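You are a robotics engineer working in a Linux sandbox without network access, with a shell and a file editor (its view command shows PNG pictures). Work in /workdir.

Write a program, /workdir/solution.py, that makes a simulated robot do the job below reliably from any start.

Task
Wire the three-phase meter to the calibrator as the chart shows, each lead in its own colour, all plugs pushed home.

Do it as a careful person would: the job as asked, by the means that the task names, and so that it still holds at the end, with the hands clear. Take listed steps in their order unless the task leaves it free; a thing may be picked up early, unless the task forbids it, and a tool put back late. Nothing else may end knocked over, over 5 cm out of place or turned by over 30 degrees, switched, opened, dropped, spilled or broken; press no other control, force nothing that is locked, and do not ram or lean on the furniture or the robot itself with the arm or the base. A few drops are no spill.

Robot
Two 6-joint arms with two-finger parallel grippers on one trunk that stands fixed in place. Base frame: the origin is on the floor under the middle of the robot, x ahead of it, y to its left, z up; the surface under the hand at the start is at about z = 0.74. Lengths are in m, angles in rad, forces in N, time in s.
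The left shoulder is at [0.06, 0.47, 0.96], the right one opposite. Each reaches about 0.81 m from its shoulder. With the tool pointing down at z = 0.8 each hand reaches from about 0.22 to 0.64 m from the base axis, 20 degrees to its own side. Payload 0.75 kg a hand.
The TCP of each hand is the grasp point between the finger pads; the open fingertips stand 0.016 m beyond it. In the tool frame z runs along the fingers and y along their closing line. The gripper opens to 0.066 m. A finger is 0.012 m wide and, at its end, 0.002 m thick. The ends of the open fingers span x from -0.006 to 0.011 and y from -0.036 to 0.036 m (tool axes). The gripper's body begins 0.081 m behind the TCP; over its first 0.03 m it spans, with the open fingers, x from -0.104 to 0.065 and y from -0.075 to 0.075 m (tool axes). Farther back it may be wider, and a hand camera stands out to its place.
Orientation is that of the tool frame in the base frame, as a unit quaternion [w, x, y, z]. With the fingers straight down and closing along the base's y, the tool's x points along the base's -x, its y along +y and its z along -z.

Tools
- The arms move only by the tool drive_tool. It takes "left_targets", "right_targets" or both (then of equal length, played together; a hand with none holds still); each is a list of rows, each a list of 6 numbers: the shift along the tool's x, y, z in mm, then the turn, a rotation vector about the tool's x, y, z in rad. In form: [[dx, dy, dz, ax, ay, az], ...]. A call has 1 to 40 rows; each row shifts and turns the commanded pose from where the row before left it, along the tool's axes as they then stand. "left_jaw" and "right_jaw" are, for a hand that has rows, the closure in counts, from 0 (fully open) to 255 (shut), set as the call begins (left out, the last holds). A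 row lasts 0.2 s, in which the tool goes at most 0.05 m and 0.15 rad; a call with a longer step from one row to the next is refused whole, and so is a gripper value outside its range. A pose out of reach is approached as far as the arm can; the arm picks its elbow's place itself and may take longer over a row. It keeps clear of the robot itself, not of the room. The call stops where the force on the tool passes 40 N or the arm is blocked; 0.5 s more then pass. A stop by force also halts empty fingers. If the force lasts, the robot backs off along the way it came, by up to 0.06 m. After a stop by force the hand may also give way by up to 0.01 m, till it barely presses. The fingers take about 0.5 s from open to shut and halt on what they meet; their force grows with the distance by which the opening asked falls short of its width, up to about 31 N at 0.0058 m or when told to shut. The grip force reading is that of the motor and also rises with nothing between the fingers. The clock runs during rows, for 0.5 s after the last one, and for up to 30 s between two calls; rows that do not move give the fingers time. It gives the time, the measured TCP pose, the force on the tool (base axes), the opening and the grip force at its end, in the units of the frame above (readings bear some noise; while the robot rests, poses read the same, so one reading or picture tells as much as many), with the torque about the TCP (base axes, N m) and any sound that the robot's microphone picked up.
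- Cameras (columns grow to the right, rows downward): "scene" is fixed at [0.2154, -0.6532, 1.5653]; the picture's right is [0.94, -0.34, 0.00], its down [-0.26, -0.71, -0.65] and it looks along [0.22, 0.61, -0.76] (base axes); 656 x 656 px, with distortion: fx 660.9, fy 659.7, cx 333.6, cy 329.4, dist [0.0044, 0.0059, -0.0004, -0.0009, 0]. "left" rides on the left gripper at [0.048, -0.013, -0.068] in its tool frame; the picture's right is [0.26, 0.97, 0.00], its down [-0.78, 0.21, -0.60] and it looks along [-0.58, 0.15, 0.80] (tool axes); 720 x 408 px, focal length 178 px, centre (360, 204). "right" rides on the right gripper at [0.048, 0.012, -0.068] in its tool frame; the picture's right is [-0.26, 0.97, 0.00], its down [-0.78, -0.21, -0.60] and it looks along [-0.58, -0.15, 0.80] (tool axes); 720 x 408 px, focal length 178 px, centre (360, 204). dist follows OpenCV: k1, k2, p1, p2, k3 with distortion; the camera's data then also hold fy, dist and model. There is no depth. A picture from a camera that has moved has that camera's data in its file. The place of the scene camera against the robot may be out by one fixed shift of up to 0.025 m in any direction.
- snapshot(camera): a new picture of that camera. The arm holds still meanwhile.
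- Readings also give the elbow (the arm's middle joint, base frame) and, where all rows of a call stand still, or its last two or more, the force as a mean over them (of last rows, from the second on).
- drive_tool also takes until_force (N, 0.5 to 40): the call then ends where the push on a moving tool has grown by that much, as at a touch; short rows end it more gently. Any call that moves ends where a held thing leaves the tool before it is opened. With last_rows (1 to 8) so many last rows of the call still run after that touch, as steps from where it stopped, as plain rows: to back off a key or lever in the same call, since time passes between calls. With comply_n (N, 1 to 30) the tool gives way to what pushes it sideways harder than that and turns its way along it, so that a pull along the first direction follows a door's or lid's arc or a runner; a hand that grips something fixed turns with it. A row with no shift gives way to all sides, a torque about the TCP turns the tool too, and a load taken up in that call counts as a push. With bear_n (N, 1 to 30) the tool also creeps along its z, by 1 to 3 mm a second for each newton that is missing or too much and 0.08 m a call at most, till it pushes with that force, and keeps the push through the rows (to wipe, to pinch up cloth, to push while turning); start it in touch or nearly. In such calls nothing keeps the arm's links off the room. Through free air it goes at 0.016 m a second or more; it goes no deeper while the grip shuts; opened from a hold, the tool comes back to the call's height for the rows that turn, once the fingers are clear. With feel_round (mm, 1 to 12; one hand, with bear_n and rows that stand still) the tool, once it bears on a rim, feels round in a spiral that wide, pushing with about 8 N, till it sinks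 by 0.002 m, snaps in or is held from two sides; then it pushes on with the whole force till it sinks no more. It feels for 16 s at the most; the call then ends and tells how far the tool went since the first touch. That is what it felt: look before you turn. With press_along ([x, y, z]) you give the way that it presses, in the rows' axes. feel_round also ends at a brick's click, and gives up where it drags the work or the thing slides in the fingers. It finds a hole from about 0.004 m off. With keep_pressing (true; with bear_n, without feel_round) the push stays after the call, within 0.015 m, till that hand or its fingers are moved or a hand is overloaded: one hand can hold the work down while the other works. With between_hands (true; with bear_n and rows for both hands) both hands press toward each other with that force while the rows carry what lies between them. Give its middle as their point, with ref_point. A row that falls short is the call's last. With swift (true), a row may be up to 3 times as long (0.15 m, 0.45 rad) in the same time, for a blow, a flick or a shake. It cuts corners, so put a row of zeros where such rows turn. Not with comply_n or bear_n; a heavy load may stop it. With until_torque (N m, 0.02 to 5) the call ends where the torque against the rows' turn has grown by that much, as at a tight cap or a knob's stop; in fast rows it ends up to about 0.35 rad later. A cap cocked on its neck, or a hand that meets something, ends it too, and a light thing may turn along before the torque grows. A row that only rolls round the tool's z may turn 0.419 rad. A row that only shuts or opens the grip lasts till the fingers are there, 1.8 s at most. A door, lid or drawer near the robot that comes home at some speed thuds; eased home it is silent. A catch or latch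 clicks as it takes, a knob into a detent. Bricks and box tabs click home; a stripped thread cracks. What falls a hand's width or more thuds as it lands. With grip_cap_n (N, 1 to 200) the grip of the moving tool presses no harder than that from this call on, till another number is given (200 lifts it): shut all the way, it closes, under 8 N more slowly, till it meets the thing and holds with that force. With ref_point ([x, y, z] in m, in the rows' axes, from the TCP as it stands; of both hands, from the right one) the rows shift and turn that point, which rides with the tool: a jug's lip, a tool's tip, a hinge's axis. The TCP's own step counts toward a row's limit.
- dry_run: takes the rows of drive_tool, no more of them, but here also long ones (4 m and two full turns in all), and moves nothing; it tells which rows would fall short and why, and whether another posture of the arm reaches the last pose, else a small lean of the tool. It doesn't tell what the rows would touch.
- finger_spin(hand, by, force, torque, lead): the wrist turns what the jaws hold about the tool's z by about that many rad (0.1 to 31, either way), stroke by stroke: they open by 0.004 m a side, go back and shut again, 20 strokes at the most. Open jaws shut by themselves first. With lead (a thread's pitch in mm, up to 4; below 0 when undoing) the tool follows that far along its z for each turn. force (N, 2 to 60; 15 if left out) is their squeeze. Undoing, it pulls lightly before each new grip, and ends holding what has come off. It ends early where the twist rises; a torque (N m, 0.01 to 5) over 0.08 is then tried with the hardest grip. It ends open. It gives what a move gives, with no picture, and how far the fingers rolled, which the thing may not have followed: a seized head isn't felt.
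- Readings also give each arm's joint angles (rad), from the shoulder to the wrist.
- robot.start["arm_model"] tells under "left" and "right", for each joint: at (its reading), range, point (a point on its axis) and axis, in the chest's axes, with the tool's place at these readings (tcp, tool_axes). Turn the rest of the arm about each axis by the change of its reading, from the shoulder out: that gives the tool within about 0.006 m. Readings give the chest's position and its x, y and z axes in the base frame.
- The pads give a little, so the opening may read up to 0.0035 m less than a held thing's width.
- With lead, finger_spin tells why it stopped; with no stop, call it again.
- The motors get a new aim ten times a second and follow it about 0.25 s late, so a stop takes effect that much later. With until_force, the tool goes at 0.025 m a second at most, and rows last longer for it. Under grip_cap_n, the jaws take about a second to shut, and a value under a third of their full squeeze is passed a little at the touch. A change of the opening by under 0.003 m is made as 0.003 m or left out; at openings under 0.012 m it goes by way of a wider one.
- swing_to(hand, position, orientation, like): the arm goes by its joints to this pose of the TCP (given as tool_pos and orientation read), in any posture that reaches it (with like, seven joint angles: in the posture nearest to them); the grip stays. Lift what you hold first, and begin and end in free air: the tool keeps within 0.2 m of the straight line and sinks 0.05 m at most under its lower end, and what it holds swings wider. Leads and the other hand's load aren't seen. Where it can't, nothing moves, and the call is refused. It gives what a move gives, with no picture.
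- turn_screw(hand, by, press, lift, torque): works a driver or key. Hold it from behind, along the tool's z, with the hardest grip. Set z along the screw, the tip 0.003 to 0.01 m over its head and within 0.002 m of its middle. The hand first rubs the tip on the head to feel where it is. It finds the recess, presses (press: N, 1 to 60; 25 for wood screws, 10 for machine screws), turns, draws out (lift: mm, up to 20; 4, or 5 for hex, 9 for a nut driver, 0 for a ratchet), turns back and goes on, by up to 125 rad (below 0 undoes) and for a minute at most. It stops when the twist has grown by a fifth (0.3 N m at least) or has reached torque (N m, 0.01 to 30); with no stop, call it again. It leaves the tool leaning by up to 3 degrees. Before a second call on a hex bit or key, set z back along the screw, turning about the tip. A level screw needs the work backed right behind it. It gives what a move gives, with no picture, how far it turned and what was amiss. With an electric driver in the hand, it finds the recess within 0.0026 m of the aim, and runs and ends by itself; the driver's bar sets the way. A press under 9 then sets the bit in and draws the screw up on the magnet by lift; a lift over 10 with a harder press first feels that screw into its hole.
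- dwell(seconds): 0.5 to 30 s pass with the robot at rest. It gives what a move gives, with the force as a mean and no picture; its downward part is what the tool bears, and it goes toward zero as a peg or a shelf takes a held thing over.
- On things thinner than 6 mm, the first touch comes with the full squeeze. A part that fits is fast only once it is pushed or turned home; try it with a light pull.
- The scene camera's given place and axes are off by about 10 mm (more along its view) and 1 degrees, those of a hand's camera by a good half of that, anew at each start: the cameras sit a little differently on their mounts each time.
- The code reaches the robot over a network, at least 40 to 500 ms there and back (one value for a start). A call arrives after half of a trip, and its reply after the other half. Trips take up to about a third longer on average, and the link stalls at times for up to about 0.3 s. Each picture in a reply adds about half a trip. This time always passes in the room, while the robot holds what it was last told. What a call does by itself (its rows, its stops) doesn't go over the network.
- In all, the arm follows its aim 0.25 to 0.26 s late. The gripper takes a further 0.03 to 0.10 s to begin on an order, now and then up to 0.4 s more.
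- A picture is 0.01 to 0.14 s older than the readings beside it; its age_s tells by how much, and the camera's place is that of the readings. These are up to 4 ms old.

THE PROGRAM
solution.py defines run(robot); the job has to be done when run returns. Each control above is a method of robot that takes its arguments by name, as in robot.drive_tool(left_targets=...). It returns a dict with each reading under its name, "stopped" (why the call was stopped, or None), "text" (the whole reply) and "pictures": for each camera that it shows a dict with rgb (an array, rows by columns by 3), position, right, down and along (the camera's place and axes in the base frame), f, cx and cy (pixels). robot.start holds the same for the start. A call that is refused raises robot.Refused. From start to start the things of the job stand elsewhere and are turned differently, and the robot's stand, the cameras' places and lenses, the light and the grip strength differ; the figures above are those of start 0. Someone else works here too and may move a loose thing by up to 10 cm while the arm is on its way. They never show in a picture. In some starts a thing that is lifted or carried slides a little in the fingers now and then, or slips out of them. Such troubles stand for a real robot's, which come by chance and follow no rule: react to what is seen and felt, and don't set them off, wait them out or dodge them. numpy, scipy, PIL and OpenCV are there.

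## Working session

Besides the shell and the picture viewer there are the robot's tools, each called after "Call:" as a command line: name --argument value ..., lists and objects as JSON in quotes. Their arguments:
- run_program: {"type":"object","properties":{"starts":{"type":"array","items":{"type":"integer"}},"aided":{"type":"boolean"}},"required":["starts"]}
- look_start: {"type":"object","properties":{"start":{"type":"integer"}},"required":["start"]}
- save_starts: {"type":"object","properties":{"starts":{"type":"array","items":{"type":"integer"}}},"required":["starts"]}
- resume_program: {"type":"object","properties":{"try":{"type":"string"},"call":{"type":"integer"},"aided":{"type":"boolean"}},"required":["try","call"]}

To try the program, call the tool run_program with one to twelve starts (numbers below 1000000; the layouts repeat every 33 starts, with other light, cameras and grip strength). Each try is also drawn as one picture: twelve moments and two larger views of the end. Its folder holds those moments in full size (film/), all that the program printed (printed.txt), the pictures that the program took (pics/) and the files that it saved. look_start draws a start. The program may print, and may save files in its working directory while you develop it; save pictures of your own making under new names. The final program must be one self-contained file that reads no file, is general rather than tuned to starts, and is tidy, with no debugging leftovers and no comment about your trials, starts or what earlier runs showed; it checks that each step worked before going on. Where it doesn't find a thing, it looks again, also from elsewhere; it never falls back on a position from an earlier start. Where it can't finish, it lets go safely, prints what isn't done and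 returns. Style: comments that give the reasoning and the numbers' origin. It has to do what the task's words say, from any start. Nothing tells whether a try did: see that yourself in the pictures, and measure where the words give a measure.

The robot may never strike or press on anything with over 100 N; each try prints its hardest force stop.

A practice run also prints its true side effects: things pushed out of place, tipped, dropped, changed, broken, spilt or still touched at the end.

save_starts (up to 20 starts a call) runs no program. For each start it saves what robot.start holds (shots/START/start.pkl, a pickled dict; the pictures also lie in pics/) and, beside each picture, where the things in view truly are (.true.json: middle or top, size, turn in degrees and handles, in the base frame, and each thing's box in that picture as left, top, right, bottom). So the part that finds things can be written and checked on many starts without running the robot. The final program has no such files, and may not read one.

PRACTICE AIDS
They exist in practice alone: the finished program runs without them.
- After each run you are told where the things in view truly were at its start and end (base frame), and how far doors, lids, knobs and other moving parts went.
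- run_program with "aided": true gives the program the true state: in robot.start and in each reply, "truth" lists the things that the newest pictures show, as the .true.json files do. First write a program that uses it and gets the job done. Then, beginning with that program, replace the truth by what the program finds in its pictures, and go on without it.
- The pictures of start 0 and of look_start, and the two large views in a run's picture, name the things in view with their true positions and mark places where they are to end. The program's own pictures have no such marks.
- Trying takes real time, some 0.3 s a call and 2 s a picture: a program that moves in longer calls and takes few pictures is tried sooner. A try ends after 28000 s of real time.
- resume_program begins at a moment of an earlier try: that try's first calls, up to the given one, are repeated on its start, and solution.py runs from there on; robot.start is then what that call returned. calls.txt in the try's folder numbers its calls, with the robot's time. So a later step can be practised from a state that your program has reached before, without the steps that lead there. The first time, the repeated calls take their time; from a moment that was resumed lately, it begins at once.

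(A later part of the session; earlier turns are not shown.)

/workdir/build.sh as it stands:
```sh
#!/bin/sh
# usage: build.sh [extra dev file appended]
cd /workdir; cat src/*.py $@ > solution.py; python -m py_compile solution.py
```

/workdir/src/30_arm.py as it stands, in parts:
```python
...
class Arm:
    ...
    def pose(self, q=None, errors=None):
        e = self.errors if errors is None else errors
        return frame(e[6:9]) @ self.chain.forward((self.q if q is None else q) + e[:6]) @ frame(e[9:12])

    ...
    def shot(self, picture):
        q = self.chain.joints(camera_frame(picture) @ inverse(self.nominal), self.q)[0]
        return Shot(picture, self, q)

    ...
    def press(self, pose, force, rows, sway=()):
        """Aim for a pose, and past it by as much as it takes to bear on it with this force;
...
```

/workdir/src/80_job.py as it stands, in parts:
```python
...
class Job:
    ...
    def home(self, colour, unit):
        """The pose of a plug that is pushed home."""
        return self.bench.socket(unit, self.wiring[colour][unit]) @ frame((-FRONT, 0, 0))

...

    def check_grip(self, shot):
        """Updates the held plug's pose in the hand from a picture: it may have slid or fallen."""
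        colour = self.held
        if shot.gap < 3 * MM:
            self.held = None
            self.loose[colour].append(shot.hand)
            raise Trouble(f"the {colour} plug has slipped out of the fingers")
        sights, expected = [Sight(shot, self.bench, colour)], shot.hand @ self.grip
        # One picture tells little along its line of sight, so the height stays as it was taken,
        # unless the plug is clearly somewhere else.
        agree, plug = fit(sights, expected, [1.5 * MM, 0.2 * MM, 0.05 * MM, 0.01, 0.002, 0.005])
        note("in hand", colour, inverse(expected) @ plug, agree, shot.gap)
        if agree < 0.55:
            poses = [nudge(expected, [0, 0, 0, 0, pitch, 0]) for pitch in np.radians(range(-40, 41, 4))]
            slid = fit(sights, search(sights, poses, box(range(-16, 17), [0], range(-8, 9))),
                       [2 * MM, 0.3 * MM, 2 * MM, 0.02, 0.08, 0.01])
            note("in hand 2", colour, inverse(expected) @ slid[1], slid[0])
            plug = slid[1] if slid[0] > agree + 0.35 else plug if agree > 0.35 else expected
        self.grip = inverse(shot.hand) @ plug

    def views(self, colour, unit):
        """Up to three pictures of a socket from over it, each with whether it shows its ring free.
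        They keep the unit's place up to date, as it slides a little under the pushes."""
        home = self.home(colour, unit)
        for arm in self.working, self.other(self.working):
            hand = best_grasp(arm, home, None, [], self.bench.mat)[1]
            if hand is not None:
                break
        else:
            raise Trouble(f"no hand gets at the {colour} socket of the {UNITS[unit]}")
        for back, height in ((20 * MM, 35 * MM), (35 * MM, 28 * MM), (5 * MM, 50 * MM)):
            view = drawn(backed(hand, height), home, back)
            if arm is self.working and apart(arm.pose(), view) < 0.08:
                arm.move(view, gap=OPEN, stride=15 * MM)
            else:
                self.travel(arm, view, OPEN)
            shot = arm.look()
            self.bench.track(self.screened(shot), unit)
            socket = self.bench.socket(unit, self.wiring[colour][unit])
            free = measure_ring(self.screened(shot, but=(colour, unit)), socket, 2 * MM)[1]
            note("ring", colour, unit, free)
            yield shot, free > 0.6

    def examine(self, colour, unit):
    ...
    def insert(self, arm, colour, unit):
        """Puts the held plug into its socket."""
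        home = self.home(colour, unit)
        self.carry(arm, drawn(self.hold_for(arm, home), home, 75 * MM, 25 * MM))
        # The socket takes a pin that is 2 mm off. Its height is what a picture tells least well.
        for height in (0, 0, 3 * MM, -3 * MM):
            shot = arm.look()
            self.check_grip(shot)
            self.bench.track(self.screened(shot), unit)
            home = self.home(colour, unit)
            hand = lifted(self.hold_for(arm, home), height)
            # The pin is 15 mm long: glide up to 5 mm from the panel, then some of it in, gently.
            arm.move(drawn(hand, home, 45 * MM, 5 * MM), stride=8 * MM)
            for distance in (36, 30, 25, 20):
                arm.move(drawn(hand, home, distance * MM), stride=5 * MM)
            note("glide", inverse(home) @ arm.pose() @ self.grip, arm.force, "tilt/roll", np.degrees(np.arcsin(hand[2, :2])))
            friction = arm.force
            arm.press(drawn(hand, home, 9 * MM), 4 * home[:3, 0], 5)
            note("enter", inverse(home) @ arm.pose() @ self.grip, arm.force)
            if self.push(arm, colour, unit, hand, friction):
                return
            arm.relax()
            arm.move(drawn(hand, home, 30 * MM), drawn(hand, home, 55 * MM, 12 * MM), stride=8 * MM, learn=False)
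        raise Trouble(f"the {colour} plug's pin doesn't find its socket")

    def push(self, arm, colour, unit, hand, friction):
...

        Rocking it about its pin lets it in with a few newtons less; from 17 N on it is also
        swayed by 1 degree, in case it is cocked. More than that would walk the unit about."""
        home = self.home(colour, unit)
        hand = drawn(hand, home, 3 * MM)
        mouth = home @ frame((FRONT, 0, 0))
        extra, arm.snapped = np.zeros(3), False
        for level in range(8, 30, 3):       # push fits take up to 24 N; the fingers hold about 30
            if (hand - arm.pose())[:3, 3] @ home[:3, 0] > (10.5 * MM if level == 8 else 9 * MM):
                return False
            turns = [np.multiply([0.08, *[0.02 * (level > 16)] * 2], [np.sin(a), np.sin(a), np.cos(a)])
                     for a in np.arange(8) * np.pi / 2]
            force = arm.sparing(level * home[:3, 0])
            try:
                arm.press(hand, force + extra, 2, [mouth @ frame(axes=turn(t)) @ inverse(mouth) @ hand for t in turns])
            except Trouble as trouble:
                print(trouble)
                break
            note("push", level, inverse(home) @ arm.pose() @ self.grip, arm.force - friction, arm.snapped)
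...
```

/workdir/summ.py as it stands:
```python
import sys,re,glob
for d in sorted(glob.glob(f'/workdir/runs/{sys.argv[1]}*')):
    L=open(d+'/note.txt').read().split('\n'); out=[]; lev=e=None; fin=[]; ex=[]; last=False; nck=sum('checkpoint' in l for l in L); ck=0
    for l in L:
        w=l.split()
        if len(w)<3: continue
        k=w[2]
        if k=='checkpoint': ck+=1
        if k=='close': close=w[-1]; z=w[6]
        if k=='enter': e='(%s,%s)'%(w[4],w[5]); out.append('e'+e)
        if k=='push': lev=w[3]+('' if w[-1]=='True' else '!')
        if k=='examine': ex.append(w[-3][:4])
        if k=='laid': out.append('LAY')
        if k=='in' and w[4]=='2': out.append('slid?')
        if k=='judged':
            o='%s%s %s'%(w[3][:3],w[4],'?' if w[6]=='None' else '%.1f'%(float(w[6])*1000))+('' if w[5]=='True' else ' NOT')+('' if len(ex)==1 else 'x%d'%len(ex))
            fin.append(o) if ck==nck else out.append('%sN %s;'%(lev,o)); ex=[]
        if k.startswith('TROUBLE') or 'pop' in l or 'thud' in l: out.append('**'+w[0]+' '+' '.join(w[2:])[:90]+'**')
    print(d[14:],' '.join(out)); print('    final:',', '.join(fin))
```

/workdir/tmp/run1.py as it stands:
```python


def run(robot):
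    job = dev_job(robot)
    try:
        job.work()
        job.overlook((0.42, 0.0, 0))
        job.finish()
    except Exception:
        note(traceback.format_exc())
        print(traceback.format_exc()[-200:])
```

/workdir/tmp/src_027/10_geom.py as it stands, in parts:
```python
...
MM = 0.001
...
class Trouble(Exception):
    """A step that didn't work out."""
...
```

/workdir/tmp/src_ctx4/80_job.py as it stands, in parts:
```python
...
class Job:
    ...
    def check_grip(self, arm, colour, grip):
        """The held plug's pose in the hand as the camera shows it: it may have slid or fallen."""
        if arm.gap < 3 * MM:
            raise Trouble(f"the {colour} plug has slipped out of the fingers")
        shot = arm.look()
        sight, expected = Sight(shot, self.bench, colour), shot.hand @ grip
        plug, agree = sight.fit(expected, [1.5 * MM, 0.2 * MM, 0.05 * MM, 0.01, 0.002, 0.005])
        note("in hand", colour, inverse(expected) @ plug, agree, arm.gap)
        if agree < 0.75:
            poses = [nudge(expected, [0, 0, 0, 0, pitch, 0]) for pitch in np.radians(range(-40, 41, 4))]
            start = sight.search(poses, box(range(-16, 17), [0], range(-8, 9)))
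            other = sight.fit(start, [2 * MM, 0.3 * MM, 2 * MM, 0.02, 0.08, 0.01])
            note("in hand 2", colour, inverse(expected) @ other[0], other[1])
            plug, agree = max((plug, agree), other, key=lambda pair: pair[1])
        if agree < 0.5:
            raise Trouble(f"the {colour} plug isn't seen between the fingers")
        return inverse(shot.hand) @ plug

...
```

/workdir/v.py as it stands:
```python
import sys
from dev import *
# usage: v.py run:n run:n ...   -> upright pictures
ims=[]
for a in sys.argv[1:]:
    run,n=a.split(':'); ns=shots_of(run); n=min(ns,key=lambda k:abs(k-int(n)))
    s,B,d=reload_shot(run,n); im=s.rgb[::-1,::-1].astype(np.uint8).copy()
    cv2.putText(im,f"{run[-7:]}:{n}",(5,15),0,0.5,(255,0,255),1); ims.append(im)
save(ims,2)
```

Call:
run_program --starts '[6,8,11,12]' --aided true

```text
start 6: the program ran to its end; ended at 1140 s after 553 calls; force stops 0; side effects: none; picture: runs/028_start6/film.png
truly, at the start (base frame, m): red lead middle [0.434, 0.191, 0.751]; red plug middle [0.559, 0.205, 0.754], turned -90.0 degrees; red plug middle [0.559, 0.177, 0.754], turned -90.0 degrees; yellow lead middle [0.434, -0.375, 0.751]; yellow plug middle [0.559, -0.361, 0.754], turned -90.0 degrees; yellow plug middle [0.559, -0.389, 0.754], turned -90.0 degrees; blue lead middle [0.434, 0.247, 0.751]; blue plug middle [0.559, 0.261, 0.754], turned -90.0 degrees; blue plug middle [0.559, 0.233, 0.754], turned -90.0 degrees; black lead middle [0.434, -0.487, 0.751]; black plug middle [0.559, -0.473, 0.754], turned -90.0 degrees; black plug middle [0.559, -0.501, 0.754], turned -90.0 degrees; green lead middle [0.434, 0.135, 0.751]; green plug middle [0.559, 0.149, 0.754], turned -90.0 degrees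; green plug middle [0.559, 0.121, 0.754], turned -90.0 degrees; white lead middle [0.434, -0.431, 0.751]
truly, at the end (base frame, m): red lead middle [0.409, -0.058, 0.767]; red plug middle [0.516, 0.065, 0.784], turned -90.0 degrees; red plug middle [0.515, -0.175, 0.784], turned -90.0 degrees; yellow lead middle [0.417, -0.101, 0.766]; yellow plug middle [0.516, 0.033, 0.784], turned -90.0 degrees; yellow plug middle [0.515, -0.239, 0.784], turned -91.0 degrees; blue lead middle [0.415, -0.137, 0.77]; blue plug middle [0.516, 0.001, 0.784], turned -90.0 degrees; blue plug middle [0.515, -0.271, 0.784], turned -90.0 degrees; black lead middle [0.401, -0.086, 0.771]; black plug middle [0.516, -0.143, 0.784], turned -90.0 degrees; black plug middle [0.516, -0.03, 0.784], turned -90.0 degrees; green lead middle [0.409, -0.186, 0.767]; green plug middle [0.516, -0.063, 0.784], turned -90.0 degrees; green plug middle [0.515, -0.303, 0.784], turned -91.0 degrees; white lead middle [0.394, -0.146, 0.767]
all twelve plugs are home

start 8: the program ran to its end; ended at 1261 s after 582 calls; force stops 0; side effects: none; picture: runs/028_start8/film.png
truly, at the start (base frame, m): red lead middle [0.433, 0.291, 0.751]; red plug middle [0.559, 0.305, 0.754], turned -90.0 degrees; red plug middle [0.559, 0.277, 0.754], turned -90.0 degrees; yellow lead middle [0.434, -0.275, 0.751]; yellow plug middle [0.56, -0.261, 0.754], turned -90.0 degrees; yellow plug middle [0.56, -0.289, 0.754], turned -90.0 degrees; blue lead middle [0.433, 0.347, 0.751]; blue plug middle [0.559, 0.361, 0.754], turned -90.0 degrees; blue plug middle [0.559, 0.333, 0.754], turned -90.0 degrees; black lead middle [0.434, -0.387, 0.751]; black plug middle [0.56, -0.373, 0.754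], turned -90.0 degrees; black plug middle [0.56, -0.401, 0.754], turned -90.0 degrees; green lead middle [0.433, 0.235, 0.751]; green plug middle [0.559, 0.249, 0.754], turned -90.0 degrees; green plug middle [0.559, 0.221, 0.754], turned -90.0 degrees; white lead middle [0.434, -0.331, 0.751]
truly, at the end (base frame, m): red lead middle [0.409, 0.041, 0.767]; red plug middle [0.516, 0.165, 0.784], turned -90.0 degrees; red plug middle [0.515, -0.075, 0.784], turned -91.0 degrees; yellow lead middle [0.416, -0.002, 0.767]; yellow plug middle [0.516, 0.133, 0.784], turned -90.0 degrees; yellow plug middle [0.515, -0.139, 0.784], turned -91.0 degrees; blue lead middle [0.415, -0.037, 0.77]; blue plug middle [0.516, 0.101, 0.784], turned -89.0 degrees; blue plug middle [0.515, -0.171, 0.784], turned -91.0 degrees; black lead middle [0.401, 0.01, 0.771]; black plug middle [0.516, -0.043, 0.784], turned -90.0 degrees; black plug middle [0.516, 0.069, 0.784], turned -90.0 degrees; green lead middle [0.409, -0.086, 0.767]; green plug middle [0.516, 0.037, 0.784], turned -90.0 degrees; green plug middle [0.515, -0.203, 0.784], turned -90.0 degrees; white lead middle [0.394, -0.042, 0.767]
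all twelve plugs are home

start 11: the program ran to its end; ended at 1095 s after 592 calls; force stops 0; side effects: none; picture: runs/028_start11/film.png
truly, at the start (base frame, m): red lead middle [0.434, 0.241, 0.751]; red plug middle [0.559, 0.255, 0.754], turned -90.0 degrees; red plug middle [0.559, 0.227, 0.754], turned -90.0 degrees; yellow lead middle [0.434, -0.325, 0.751]; yellow plug middle [0.559, -0.311, 0.754], turned -90.0 degrees; yellow plug middle [0.559, -0.339, 0.754], turned -90.0 degrees; blue lead middle [0.434, 0.297, 0.751]; blue plug middle [0.559, 0.311, 0.754], turned -90.0 degrees; blue plug middle [0.559, 0.283, 0.754], turned -90.0 degrees; black lead middle [0.434, -0.437, 0.751]; black plug middle [0.559, -0.423, 0.754], turned -90.0 degrees; black plug middle [0.559, -0.451, 0.754], turned -90.0 degrees; green lead middle [0.434, 0.185, 0.751]; green plug middle [0.559, 0.199, 0.754], turned -90.0 degrees; green plug middle [0.559, 0.171, 0.754], turned -90.0 degrees; white lead middle [0.434, -0.381, 0.751]
truly, at the end (base frame, m): red lead middle [0.409, -0.008, 0.767]; red plug middle [0.515, 0.115, 0.784], turned -90.0 degrees; red plug middle [0.515, -0.125, 0.784], turned -90.0 degrees; yellow lead middle [0.416, -0.051, 0.767]; yellow plug middle [0.515, 0.083, 0.784], turned -90.0 degrees; yellow plug middle [0.515, -0.189, 0.784], turned -91.0 degrees; blue lead middle [0.415, -0.087, 0.77]; blue plug middle [0.515, 0.051, 0.784], turned -89.0 degrees; blue plug middle [0.515, -0.221, 0.784], turned -91.0 degrees; black lead middle [0.4, -0.037, 0.771]; black plug middle [0.515, -0.094, 0.784], turned -90.0 degrees; black plug middle [0.515, 0.019, 0.784], turned -90.0 degrees; green lead middle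 [0.408, -0.138, 0.767]; green plug middle [0.515, -0.013, 0.784], turned -90.0 degrees; green plug middle [0.515, -0.253, 0.784], turned -90.0 degrees; white lead middle [0.393, -0.096, 0.766]
all twelve plugs are home

start 12: the program ran to its end; ended at 1030 s after 578 calls; force stops 0; side effects: none; picture: runs/028_start12/film.png
truly, at the start (base frame, m): red lead middle [0.433, 0.341, 0.751]; red plug middle [0.559, 0.355, 0.754], turned -90.0 degrees; red plug middle [0.559, 0.327, 0.754], turned -90.0 degrees; yellow lead middle [0.434, -0.225, 0.751]; yellow plug middle [0.56, -0.211, 0.754], turned -90.0 degrees; yellow plug middle [0.56, -0.239, 0.754], turned -90.0 degrees; blue lead middle [0.433, 0.397, 0.751]; blue plug middle [0.559, 0.411, 0.754], turned -90.0 degrees; blue plug middle [0.559, 0.383, 0.754], turned -90.0 degrees; black lead middle [0.434, -0.337, 0.751]; black plug middle [0.56, -0.323, 0.754], turned -90.0 degrees; black plug middle [0.56, -0.351, 0.754], turned -90.0 degrees; green lead middle [0.433, 0.285, 0.751]; green plug middle [0.559, 0.299, 0.754], turned -90.0 degrees; green plug middle [0.559, 0.271, 0.754], turned -90.0 degrees; white lead middle [0.434, -0.281, 0.751]
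truly, at the end (base frame, m): red lead middle [0.408, 0.091, 0.767]; red plug middle [0.515, 0.215, 0.784], turned -90.0 degrees; red plug middle [0.515, -0.026, 0.784], turned -91.0 degrees; yellow lead middle [0.415, 0.048, 0.767]; yellow plug middle [0.515, 0.183, 0.784], turned -89.0 degrees; yellow plug middle [0.515, -0.09, 0.784], turned -90.0 degrees; blue lead middle [0.414, 0.014, 0.771]; blue plug middle [0.515, 0.151, 0.784], turned -89.0 degrees; blue plug middle [0.514, -0.122, 0.784], turned -90.0 degrees; black lead middle [0.403, 0.051, 0.77]; black plug middle [0.515, 0.006, 0.784], turned -90.0 degrees; black plug middle [0.515, 0.119, 0.784], turned -90.0 degrees; green lead middle [0.408, -0.036, 0.767]; green plug middle [0.515, 0.087, 0.784], turned -90.0 degrees; green plug middle [0.514, -0.154, 0.784], turned -90.0 degrees; white lead middle [0.394, 0.01, 0.767]
all twelve plugs are home
```

```bash
cd /workdir; cp -r src tmp/src_028; python summ.py 028; grep -h " ring " runs/028*/note.txt | awk '{k=$4" "$5; a[k]=a[k]" "substr($6,1,4)} END{for(k in a)print k,a[k]}' | sort
```

```text
028_start11 LAY e(0.8,-1.4) 14N yel1 1.2; e(-0.3,0.4) 17N yel0 -0.5; LAY e(-0.3,-0.1) 14N gre0 -0.8; e(0.4,-1.2) 11N gre1 0.6; LAY e(0.3,-0.7) 17N red0 -0.6; e(0.3,0.4) 11N red1 1.8; LAY e(0.2,-0.6) 14N blu0 0.1; e(0.6,-2.8) 14N blu1 1.8; e(0.6,0.4) 11N whi0 0.6; e(0.4,0.0) 11N whi1 0.9; e(0.3,-3.0) 14N bla1 0.8; e(0.5,0.0) 14N bla0 -0.4;
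    final: gre1 1.3, blu1 1.9, yel1 2.3x3, whi1 0.7, red1 2.1x3, bla1 0.6, whi0 0.8, gre0 0.5, bla0 -0.8x3, blu0 -0.6, yel0 0.1, red0 -1.0
028_start12 LAY slid? e(-0.0,-0.5) 11N yel1 -0.1; e(-0.5,-0.7) 11N yel0 -0.7; LAY e(-0.1,-1.2) 17N gre0 -0.7; e(0.8,-1.5) 11N gre1 -0.7; e(-0.4,-0.6) 14N red1 0.7; e(0.1,-0.6) 14N red0 -0.4; LAY e(0.2,-0.7) 20N blu0 0.1; e(0.3,-2.2) 11N blu1 0.5; e(0.2,-1.1) 14N whi0 -0.2; e(-0.1,-1.2) 11N whi1 0.3; e(-0.3,0.3) 8N bla1 0.6; LAY e(0.2,0.5) 14N bla0 -0.4;
    final: red0 -2.0, yel0 -1.0, blu0 -0.8, bla0 -0.1, gre0 -0.8, whi0 -0.5, bla1 -0.8, red1 0.9, whi1 0.3, yel1 0.2, blu1 0.6, gre1 0.3
028_start6 e(0.2,1.1) 14N yel0 -1.1; e(0.0,0.1) 8N yel1 0.9; LAY e(-0.3,-0.5) 17N gre0 -1.0; e(0.6,-0.9) 8N gre1 -0.7; LAY e(0.5,-0.6) 11N red0 -0.2; e(-0.0,-0.4) 17N red1 1.4; LAY e(-0.0,0.6) 8N blu0 -0.8; e(0.1,-0.1) 14N blu1 1.0; e(-0.4,-2.1) 20N whi0 -0.6; e(-0.3,-1.8) 17N whi1 -0.6; e(0.1,0.2) 11N bla1 0.8; e(0.3,0.2) 17N bla0 -1.8;
    final: gre1 -0.0, blu1 1.3, yel1 1.3, whi1 0.0, red1 1.3, bla1 0.2, whi0 -0.2, gre0 -0.3, bla0 -0.5x3, blu0 -0.5, yel0 -0.0, red0 -1.7
028_start8 LAY e(0.6,-1.9) 14N yel1 0.8; e(-0.1,-2.2) 20N yel0 -1.1; LAY e(-0.0,-1.9) 20N gre0 -1.3; e(-0.4,-1.0) 14N gre1 0.3; e(-0.6,-1.6) 14N red1 1.3; e(0.2,-0.4) 14N red0 0.3; LAY e(-0.1,-0.2) 14N blu0 0.4; e(-1.1,-0.5) 11N blu1 1.9; e(0.5,-1.3) 14N whi0 -0.4; e(0.1,-1.0) 17N whi1 -0.0; e(-0.2,0.7) 14N bla1 0.2; LAY e(-0.3,0.4) 11N bla0 -0.2;
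    final: red0 -1.0, yel0 -0.2, blu0 0.3, bla0 0.1, gre0 0.2, whi0 0.4, bla1 1.4, red1 2.0, whi1 0.0, yel1 1.5, blu1 1.6, gre1 1.3
black 0  0.92 0.59 0.62 0.60 0.70 0.91 0.56 0.59 0.92 0.58 0.60 0.56 0.63 0.92 0.58 0.59
black 1  0.89 0.26 0.20 0.87 0.26 0.25 0.87 0.27 0.26 0.89 0.28 0.26
blue 0  0.88 0.34 0.29 0.91 0.39 0.40 0.88 0.45 0.32 0.91 0.39 0.39
blue 1  0.88 0.42 0.41 0.84 0.45 0.45 0.88 0.46 0.45 0.88 0.46 0.44
green 0  0.84 0.46 0.36 0.92 0.36 0.34 0.92 0.45 0.36 0.93 0.41 0.36
green 1  0.91 0.38 0.41 0.86 0.43 0.45 0.89 0.40 0.41 0.90 0.46 0.43
red 0  0.89 0.38 0.39 0.91 0.39 0.39 0.92 0.41 0.33 0.92 0.41 0.41
red 1  0.91 0.37 0.37 0.43 0.39 0.89 0.47 0.46 0.90 0.43 0.43 0.90 0.43 0.43
white 0  0.79 0.39 0.39 0.78 0.44 0.44 0.79 0.43 0.42 0.81 0.43 0.45
white 1  0.87 0.44 0.42 0.86 0.46 0.47 0.82 0.45 0.46 0.88 0.47 0.47
yellow 0  0.82 0.35 0.33 0.88 0.43 0.42 0.87 0.33 0.36 0.89 0.41 0.42
yellow 1  0.91 0.43 0.42 0.45 0.41 0.88 0.45 0.47 0.90 0.48 0.46 0.90 0.47 0.45
```

View /workdir/runs/028_start8/film.png

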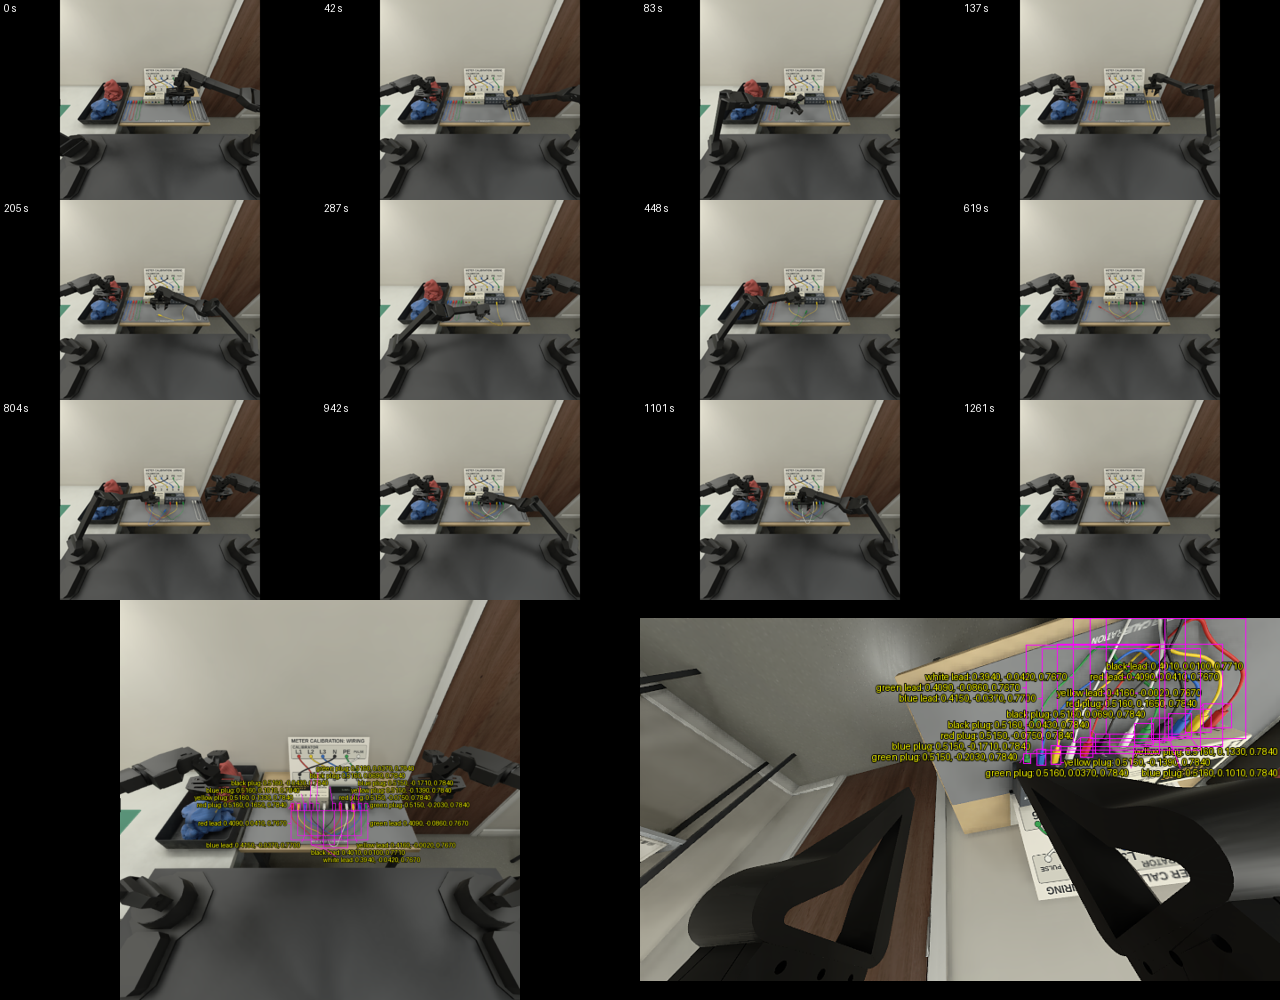

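```bash
cd /workdir && grep -n -B8 -A6 "in hand 2" runs/028_start12/note.txt | cut -c1-220; echo; grep -h "in hand" runs/028*/note.txt runs/027*/note.txt | awk '{print $5,$6,$(NF-1)}' | sort | awk '{a[$1]=a[$1]" "$2"/"substr($3,1,4)} END{for(k in a)print k,a[k]}'
```

```text
30-95 168s ring yellow 1 0.8898
31-98 173s locate 0.955 <555.1 -238.2 752.6 | 0.3 0.0 -27.3> 0.97 <555.2 -238.2 752.2 | 12.9 -2.5 -26.9>
32-98 173s close yellow <555.1 -238.2 752.6 | 0.3 0.0 -27.3> <0.0 0.1 -0.5 | -0.8 0.5 -0.1> 0.9091
33-98 173s cost 1.8
34-102 179s down [ 1.04 -0.59  0.87] [-2.5 -1.8  2. ] tilt/roll [-21.87   6.  ]
35-103 181s shut 0.012 <0.0 0.0 14.1 | -0.0 -158.0 -0.0>
36-106 187s   truth held [ 1.51  1.28 -3.24] -90 104 believed [-89.91   0.48]
37-106 187s in hand yellow <-1.7 0.7 -0.0 | -0.1 -0.0 -1.0> 0.5349 0.0118
38:106 187s in hand 2 yellow <3.5 -0.6 -6.1 | -0.6 -20.5 0.3> 0.9529
39-106 187s track 1 [0] [-0.11 -0.25 -0.    0.51] [0.02]
40-111 195s glide <-19.9 -0.6 -0.0 | 6.0 0.1 -0.2> [-3.9 -2.7  0.1] tilt/roll [-1.5   6.58]
41-112 197s enter <-10.2 -0.0 -0.5 | 5.9 0.3 0.2> [-8.25 -2.92  2.32]
42-113 200s push 8 <-1.6 0.4 -4.7 | 5.4 0.2 -0.0> [-1.74  4.13  4.52] False
43-114 203s TEXT ['heard: snap']
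44-114 203s push 11 <3.3 -0.0 -3.5 | 6.0 -0.6 -0.1> [-2.06  5.6   1.62] True

red  <-0.0/0.80 <0.3/0.74 <0.3/0.75 <0.7/0.68 <0.8/0.86 <0.8/0.90 <0.9/0.93 <1.1/0.82 <1.1/0.83 <1.2/0.70 <1.2/0.78 <1.3/0.90 <1.3/0.98 <1.4/0.87 <1.5/0.89 <1.6/0.94 <1.6/0.95 <1.8/0.76 <3.0/0.81 <3.1/0.75
yellow  <-1.7/0.53 <0.7/0.54 <0.8/0.62 <0.9/0.68 <1.1/0.58 <1.1/0.64 <1.1/0.66 <1.3/0.66 <1.4/0.71 <1.4/0.77 <1.5/0.73 <1.6/0.68 <1.6/0.71 <1.6/0.78 <1.7/0.75 <1.7/0.76 <1.8/0.62 <1.9/0.69 <2.1/0.69 <2.3/0.66 <2.4/0.67 <2.7/0.7
white  <-0.0/0.75 <-0.7/0.72 <0.3/0.77 <0.6/0.89 <0.6/0.92 <0.8/0.72 <0.9/0.85 <0.9/0.89 <1.0/0.65 <1.0/0.78 <1.1/0.85 <1.2/0.65 <1.2/0.67 <1.3/0.77 <1.7/0.67 <1.7/0.71
black  <-0.1/0.93 <-0.2/0.89 <-0.3/0.87 <-0.3/0.95 <-0.5/0.74 <-0.7/0.70 <0.3/0.89 <0.4/0.87 <0.5/0.94 <0.6/0.89 <0.7/0.85 <0.7/0.90 <1.0/0.88 <1.3/0.77 <1.3/0.94 <1.3/1 <1.4/1 <1.6/1 <1.7/1 <3.4/0.92
green  <-0.0/0.77 <-0.4/0.74 <0.5/0.72 <0.5/0.79 <0.6/0.69 <0.6/0.76 <0.6/0.78 <0.6/0.88 <0.6/0.91 <0.8/0.90 <1.0/0.86 <1.1/0.81 <1.2/0.67 <1.4/0.80 <1.5/0.86 <1.7/0.81 <1.7/1 <1.9/0.92 <2.1/0.9 <2.2/0.80 <2.2/0.86 <2.3/0.74 <2.3/0.9 <2.9/0.91
blue  <0.2/0.71 <0.2/0.85 <0.3/0.54 <0.3/0.77 <0.3/0.80 <0.4/0.74 <0.4/0.78 <0.5/0.70 <0.5/0.91 <0.8/0.82 <0.8/0.83 <1.1/0.78 <1.2/0.89 <1.3/0.66 <1.3/0.73 <1.4/0.78 <1.4/0.96 <1.4/1 <1.5/0.69 <1.7/0.91 <1.9/0.82 <2.0/0.73 <2.0/0.87 <2.8/0.73
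2  blue/-0.2 yellow/0.2> yellow/0.3>
```

```bash
cd /workdir && grep -h "TEXT" runs/028*/note.txt | cut -d' ' -f4- | sort | uniq -c | sort -rn | head -20; grep -h "close " runs/028*/note.txt | awk '{print $4,$12,$13,$14,$NF}' | tr '\n' ';' | cut -c1-3000
```

```text
     48 ['heard: snap']
yellow <0.1 -0.1 -0.2 0.9425;yellow <0.1 0.1 -0.4 0.8472;yellow <-0.4 0.3 0.7 0.9255;green <-0.1 -0.0 -0.3 0.9474;green <-0.1 0.3 0.2 0.978;green <0.3 -0.2 -0.5 0.869;red <-0.2 0.3 0.1 0.9362;red <0.1 0.2 0.2 0.9677;red <0.3 -0.4 -1.0 0.954;blue <-0.4 0.3 0.6 1;blue <-0.1 0.5 0.3 0.9891;blue <-0.1 0.2 0.3 0.975;white <0.2 0.2 -0.3 0.9881;white <-0.0 -0.1 0.1 0.9877;black <0.2 -0.0 -0.4 0.9759;black <-0.2 -0.3 -0.3 0.7945;yellow <-0.0 0.3 -0.3 0.9787;yellow <0.0 0.1 -0.5 0.9091;yellow <-0.1 0.4 0.6 0.9694;green <0.0 0.0 -0.2 0.9579;green <0.2 -0.1 -0.6 0.9;green <0.6 -0.5 -0.6 0.9885;red <0.3 -0.1 -0.7 0.9444;red <-0.1 -0.0 -0.5 0.9556;blue <0.1 0.1 -0.8 0.9271;blue <-0.3 0.6 0.0 0.9333;blue <0.6 -0.2 -0.5 1;white <0.3 0.1 -0.1 0.9885;white <0.2 -0.1 0.2 0.9663;black <0.3 0.1 -1.2 0.9213;black <-0.2 -0.0 -0.9 0.9747;black <-0.1 0.7 1.5 0.9022;yellow <-0.2 -0.0 -0.1 0.9239;yellow <0.0 -0.3 -0.2 0.9294;green <0.1 -0.0 -0.5 0.8961;green <0.0 0.1 -0.1 0.961;green <0.2 -0.1 -0.4 0.9167;red <0.1 0.1 -0.1 0.9747;red <0.1 0.1 -0.2 0.961;red <-1.0 -0.7 1.4 0.9341;blue <0.2 0.1 -0.4 1;blue <0.2 0.0 -0.3 0.9744;blue <-0.6 -0.2 1.1 1;white <0.1 -0.1 0.6 0.9787;white <0.2 -0.1 0.8 1;black <0.2 -0.4 -0.1 0.9886;black <-0.1 -0.4 0.1 0.9765;yellow <0.1 0.2 -0.4 0.8851;yellow <0.1 0.1 0.1 0.9884;yellow <0.2 -0.0 -0.4 0.9457;green <-0.0 0.1 -0.4 0.8913;green <-0.1 0.2 -0.1 0.8913;green <0.2 -0.0 -0.1 0.9136;red <0.0 0.1 -0.0 0.85;red <0.0 0.1 0.3 0.9438;blue <-0.1 0.1 -0.1 0.9785;blue <0.1 0.2 -0.5 0.956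;blue <0.1 0.1 -0.0 1;white <-0.2 -0.1 0.3 0.9877;white <0.2 -0.0 0.2 0.9759;black <-0.1 -0.1 0.2 0.9412;black <0.1 -0.2 0.3 0.9878;black <0.1 0.5 1.0 1;
```

```bash
cd /workdir && for d in runs/027* runs/028*; do echo -n "$d: "; grep -h "truth held" $d/note.txt | sed 's/\[/ /g;s/\]/ /g' | awk '{printf "(%.0f,%.0f,%.0f|%s/%.0f) ", $5,$6,$7,$9,$12}'; echo; done; sed -n 14,30p runs/028_start12/note.txt | cut -c1-200; python v.py 028_start12:98 028_start12:106
```

```text
runs/027_start2: (1,2,-2|90/1) (1,2,-2|90/-0) (1,1,-2|90/0) (2,2,-1|91/0) (2,3,-3|90/-0) (1,1,-1|90/-0) (1,1,-1|89/0) (2,2,-3|91/-0) (2,1,-1|94/0) (1,2,-2|89/0) (1,2,-2|91/-0) (2,2,-2|92/1) (2,2,-3|91/1) 
runs/027_start4: (4,2,-2|92/1) (4,0,-2|93/1) (4,1,0|92/0) (5,-0,1|91/-0) (4,2,-0|90/0) (2,1,-0|90/-0) (4,2,1|90/0) (4,1,0|89/0) (4,2,1|92/1) (4,1,0|90/-0) (2,2,0|90/-0) (4,1,-1|91/1) (4,3,-1|91/0) (3,1,-0|91/0) 
runs/027_start7: (-4,-4,3|91/1) (-4,-3,2|90/0) (-2,-3,3|91/0) (-2,-4,1|92/0) (-3,-3,2|92/0) (-4,-3,1|93/-0) (-3,-3,1|93/1) (-2,-3,3|92/0) (-3,-3,2|93/0) (-3,-3,2|94/1) (-3,-3,2|90/0) (-3,-4,1|93/0) (-4,-3,2|92/1) (-2,-3,1|91/0) 
runs/027_start9: (9,3,1|91/1) (11,3,1|91/0) (6,3,2|90/-0) (8,3,0|93/0) (8,3,0|92/-0) (9,3,1|93/0) (9,4,-0|92/0) (7,3,0|92/0) (8,4,1|92/0) (7,3,0|91/0) (10,3,2|95/-0) (10,3,0|92/1) (8,5,1|90/-0) (7,3,0|90/-0) 
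runs/028_start11: (2,2,-4|91/0) (1,-0,-3|93/0) (4,-1,-5|91/-0) (2,-1,-4|91/0) (3,-0,-4|91/0) (1,-1,-3|91/-0) (2,0,-4|92/1) (2,-1,-4|92/0) (2,-0,-4|89/-0) (3,-0,-4|93/1) (2,-1,-4|91/0) (1,-0,-3|94/-0) (4,-1,-1|93/1) (2,-1,-4|91/0) 
runs/028_start12: (2,2,0|91/1) (2,1,-3|104/0) (1,1,2|91/-0) (1,1,2|89/0) (2,1,0|96/1) (1,1,2|90/0) (2,1,0|91/0) (1,1,1|91/0) (2,1,1|93/1) (1,1,1|92/0) (1,1,2|90/-0) (2,1,-0|90/1) (2,4,-0|90/-1) (3,1,1|91/-0) 
runs/028_start6: (10,1,-3|91/1) (10,0,-2|91/0) (9,-0,-1|93/-0) (9,-0,-1|91/0) (10,1,-1|90/-0) (9,-1,-2|94/0) (8,0,-2|92/0) (10,1,-3|93/-0) (9,-0,-1|94/0) (9,0,-2|91/0) (10,0,-2|91/-0) (10,0,-3|92/1) (12,0,-3|92/0) 
runs/028_start8: (4,3,-1|92/0) (5,2,0|94/1) (1,2,2|94/0) (3,1,1|93/-1) (2,2,0|95/-1) (4,2,1|91/0) (3,3,2|90/-1) (1,2,0|91/0) (4,2,-0|90/-1) (2,2,0|90/-0) (3,2,0|90/-0) (5,2,-2|91/0) (2,2,0|95/-1) (2,2,1|90/-0) 
72 128s locate 0.9735 <556.6 -211.7 752.7 | 0.2 0.0 -0.0> 0.9629 <556.7 -211.7 752.5 | -0.3 0.2 0.0>
72 128s close yellow <556.6 -211.7 752.7 | 0.2 0.0 -0.0> <-0.0 0.3 -0.3 | -1.5 -0.2 0.0> 0.9787
72 128s cost 11.9
76 134s down [ 0.34  0.33 -0.  ] [-2.2 -0.5  2. ] tilt/roll [-13.69  12.  ]
77 136s shut 0.0119 <0.7 0.0 14.4 | -0.0 -165.9 -0.0>
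80 143s   truth held [2.35 1.96 0.16] -51 91 believed [-50.34   0.89]
80 143s in hand yellow <0.8 0.2 -0.0 | -0.3 0.0 0.2> 0.6292 0.0119
82 146s laid yellow <404.3 30.9 754.5 | -0.1 -0.4 40.2> [-1.4 -0.9 -0.1]
85 152s checkpoint
87 155s see yellow 0.9661 <554.9 -238.3 753.3 | 0.6 -0.8 -27.2>
89 157s locate 0.9915 <555.0 -238.3 753.1 | 1.0 -0.7 -27.2> 0.9831 <555.0 -238.3 752.9 | 1.5 -0.4 -27.1>
91 162s see yellow 0.9259 <408.7 33.4 752.8 | -4.6 -2.2 59.4>
93 164s locate 0.9646 <408.6 33.6 752.7 | -4.5 -2.3 60.1> 0.9553 <409.2 33.7 751.8 | -10.3 -4.3 59.5>
93 164s found yellow <408.6 33.6 752.7 | -4.5 -2.3 60.1> <555.0 -238.3 753.1 | 1.0 -0.7 -27.2>
93 164s step yellow 1 <555.0 -238.3 753.1 | 1.0 -0.7 -27.2> [0.42, 8.16, 16.18, 0.16] right True
95 168s track 1 [2 3 4] [ 0.3   0.03 -0.    2.76] [0.08 0.02 0.1 ]
95 168s ring yellow 1 0.8898
```

View /workdir/tmp/a.png

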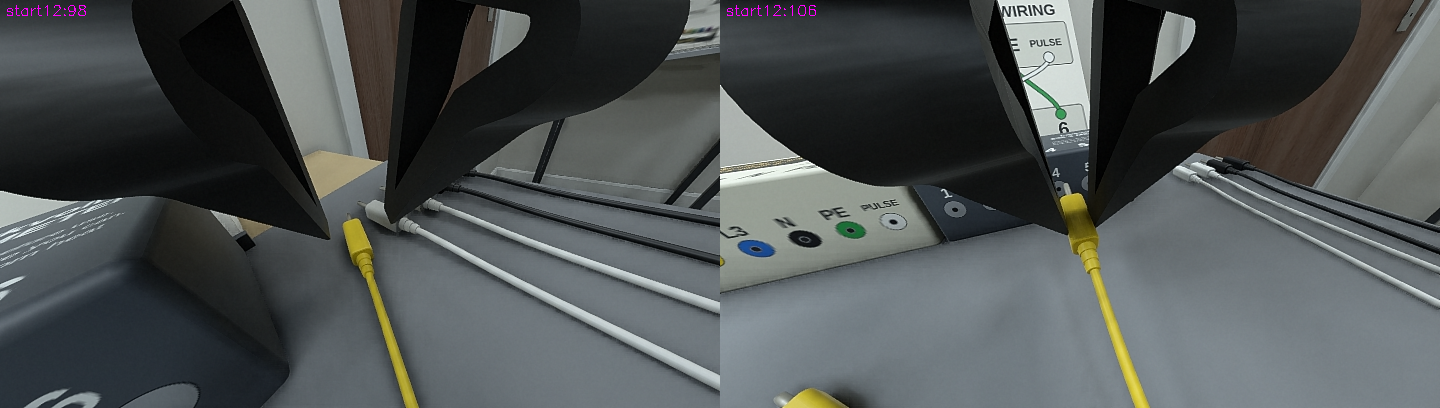

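```bash
cd /workdir && python - <<'E'
import re
p='src/80_job.py'; s=open(p).read()
s=s.replace("""            yield shot, free > 0.6
""","""            yield shot, free > 0.74     # a free ring scores 0.8 to 0.9, one round a plug up to 0.7
""")
s=s.replace('''    def check_grip(self, shot):
        """Updates the held plug's pose in the hand from a picture: it may have slid or fallen."""
        colour = self.held
        if shot.gap < 3 * MM:
            self.held = None
            self.loose[colour].append(shot.hand)
            raise Trouble(f"the {colour} plug has slipped out of the fingers")
''','''    def check_held(self, arm):
        if arm.gap < 3 * MM:
            colour, self.held = self.held, None
            self.loose[colour].append(arm.pose())
            raise Trouble(f"the {colour} plug has slipped out of the fingers")

    def check_grip(self, shot):
        """Updates the held plug's pose in the hand from a picture: it may have slid or fallen."""
        self.check_held(shot.arm)
        colour = self.held
''')
s=s.replace('''            friction = arm.force
            arm.press(drawn''','''            self.check_held(arm)
            friction = arm.force
            arm.press(drawn''')
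s=s.replace('''            if (hand - arm.pose())[:3, 3] @ home[:3, 0] > (10.5 * MM if level == 8 else 9 * MM):
                return False
''','''            if arm.gap < 3 * MM:
                break
            if (hand - arm.pose())[:3, 3] @ home[:3, 0] > (10.5 * MM if level == 8 else 9 * MM):
                return False
''')
open(p,'w').write(s)
E
./build.sh tmp/devhook.py tmp/run1.py
```

```text
(no output)
```

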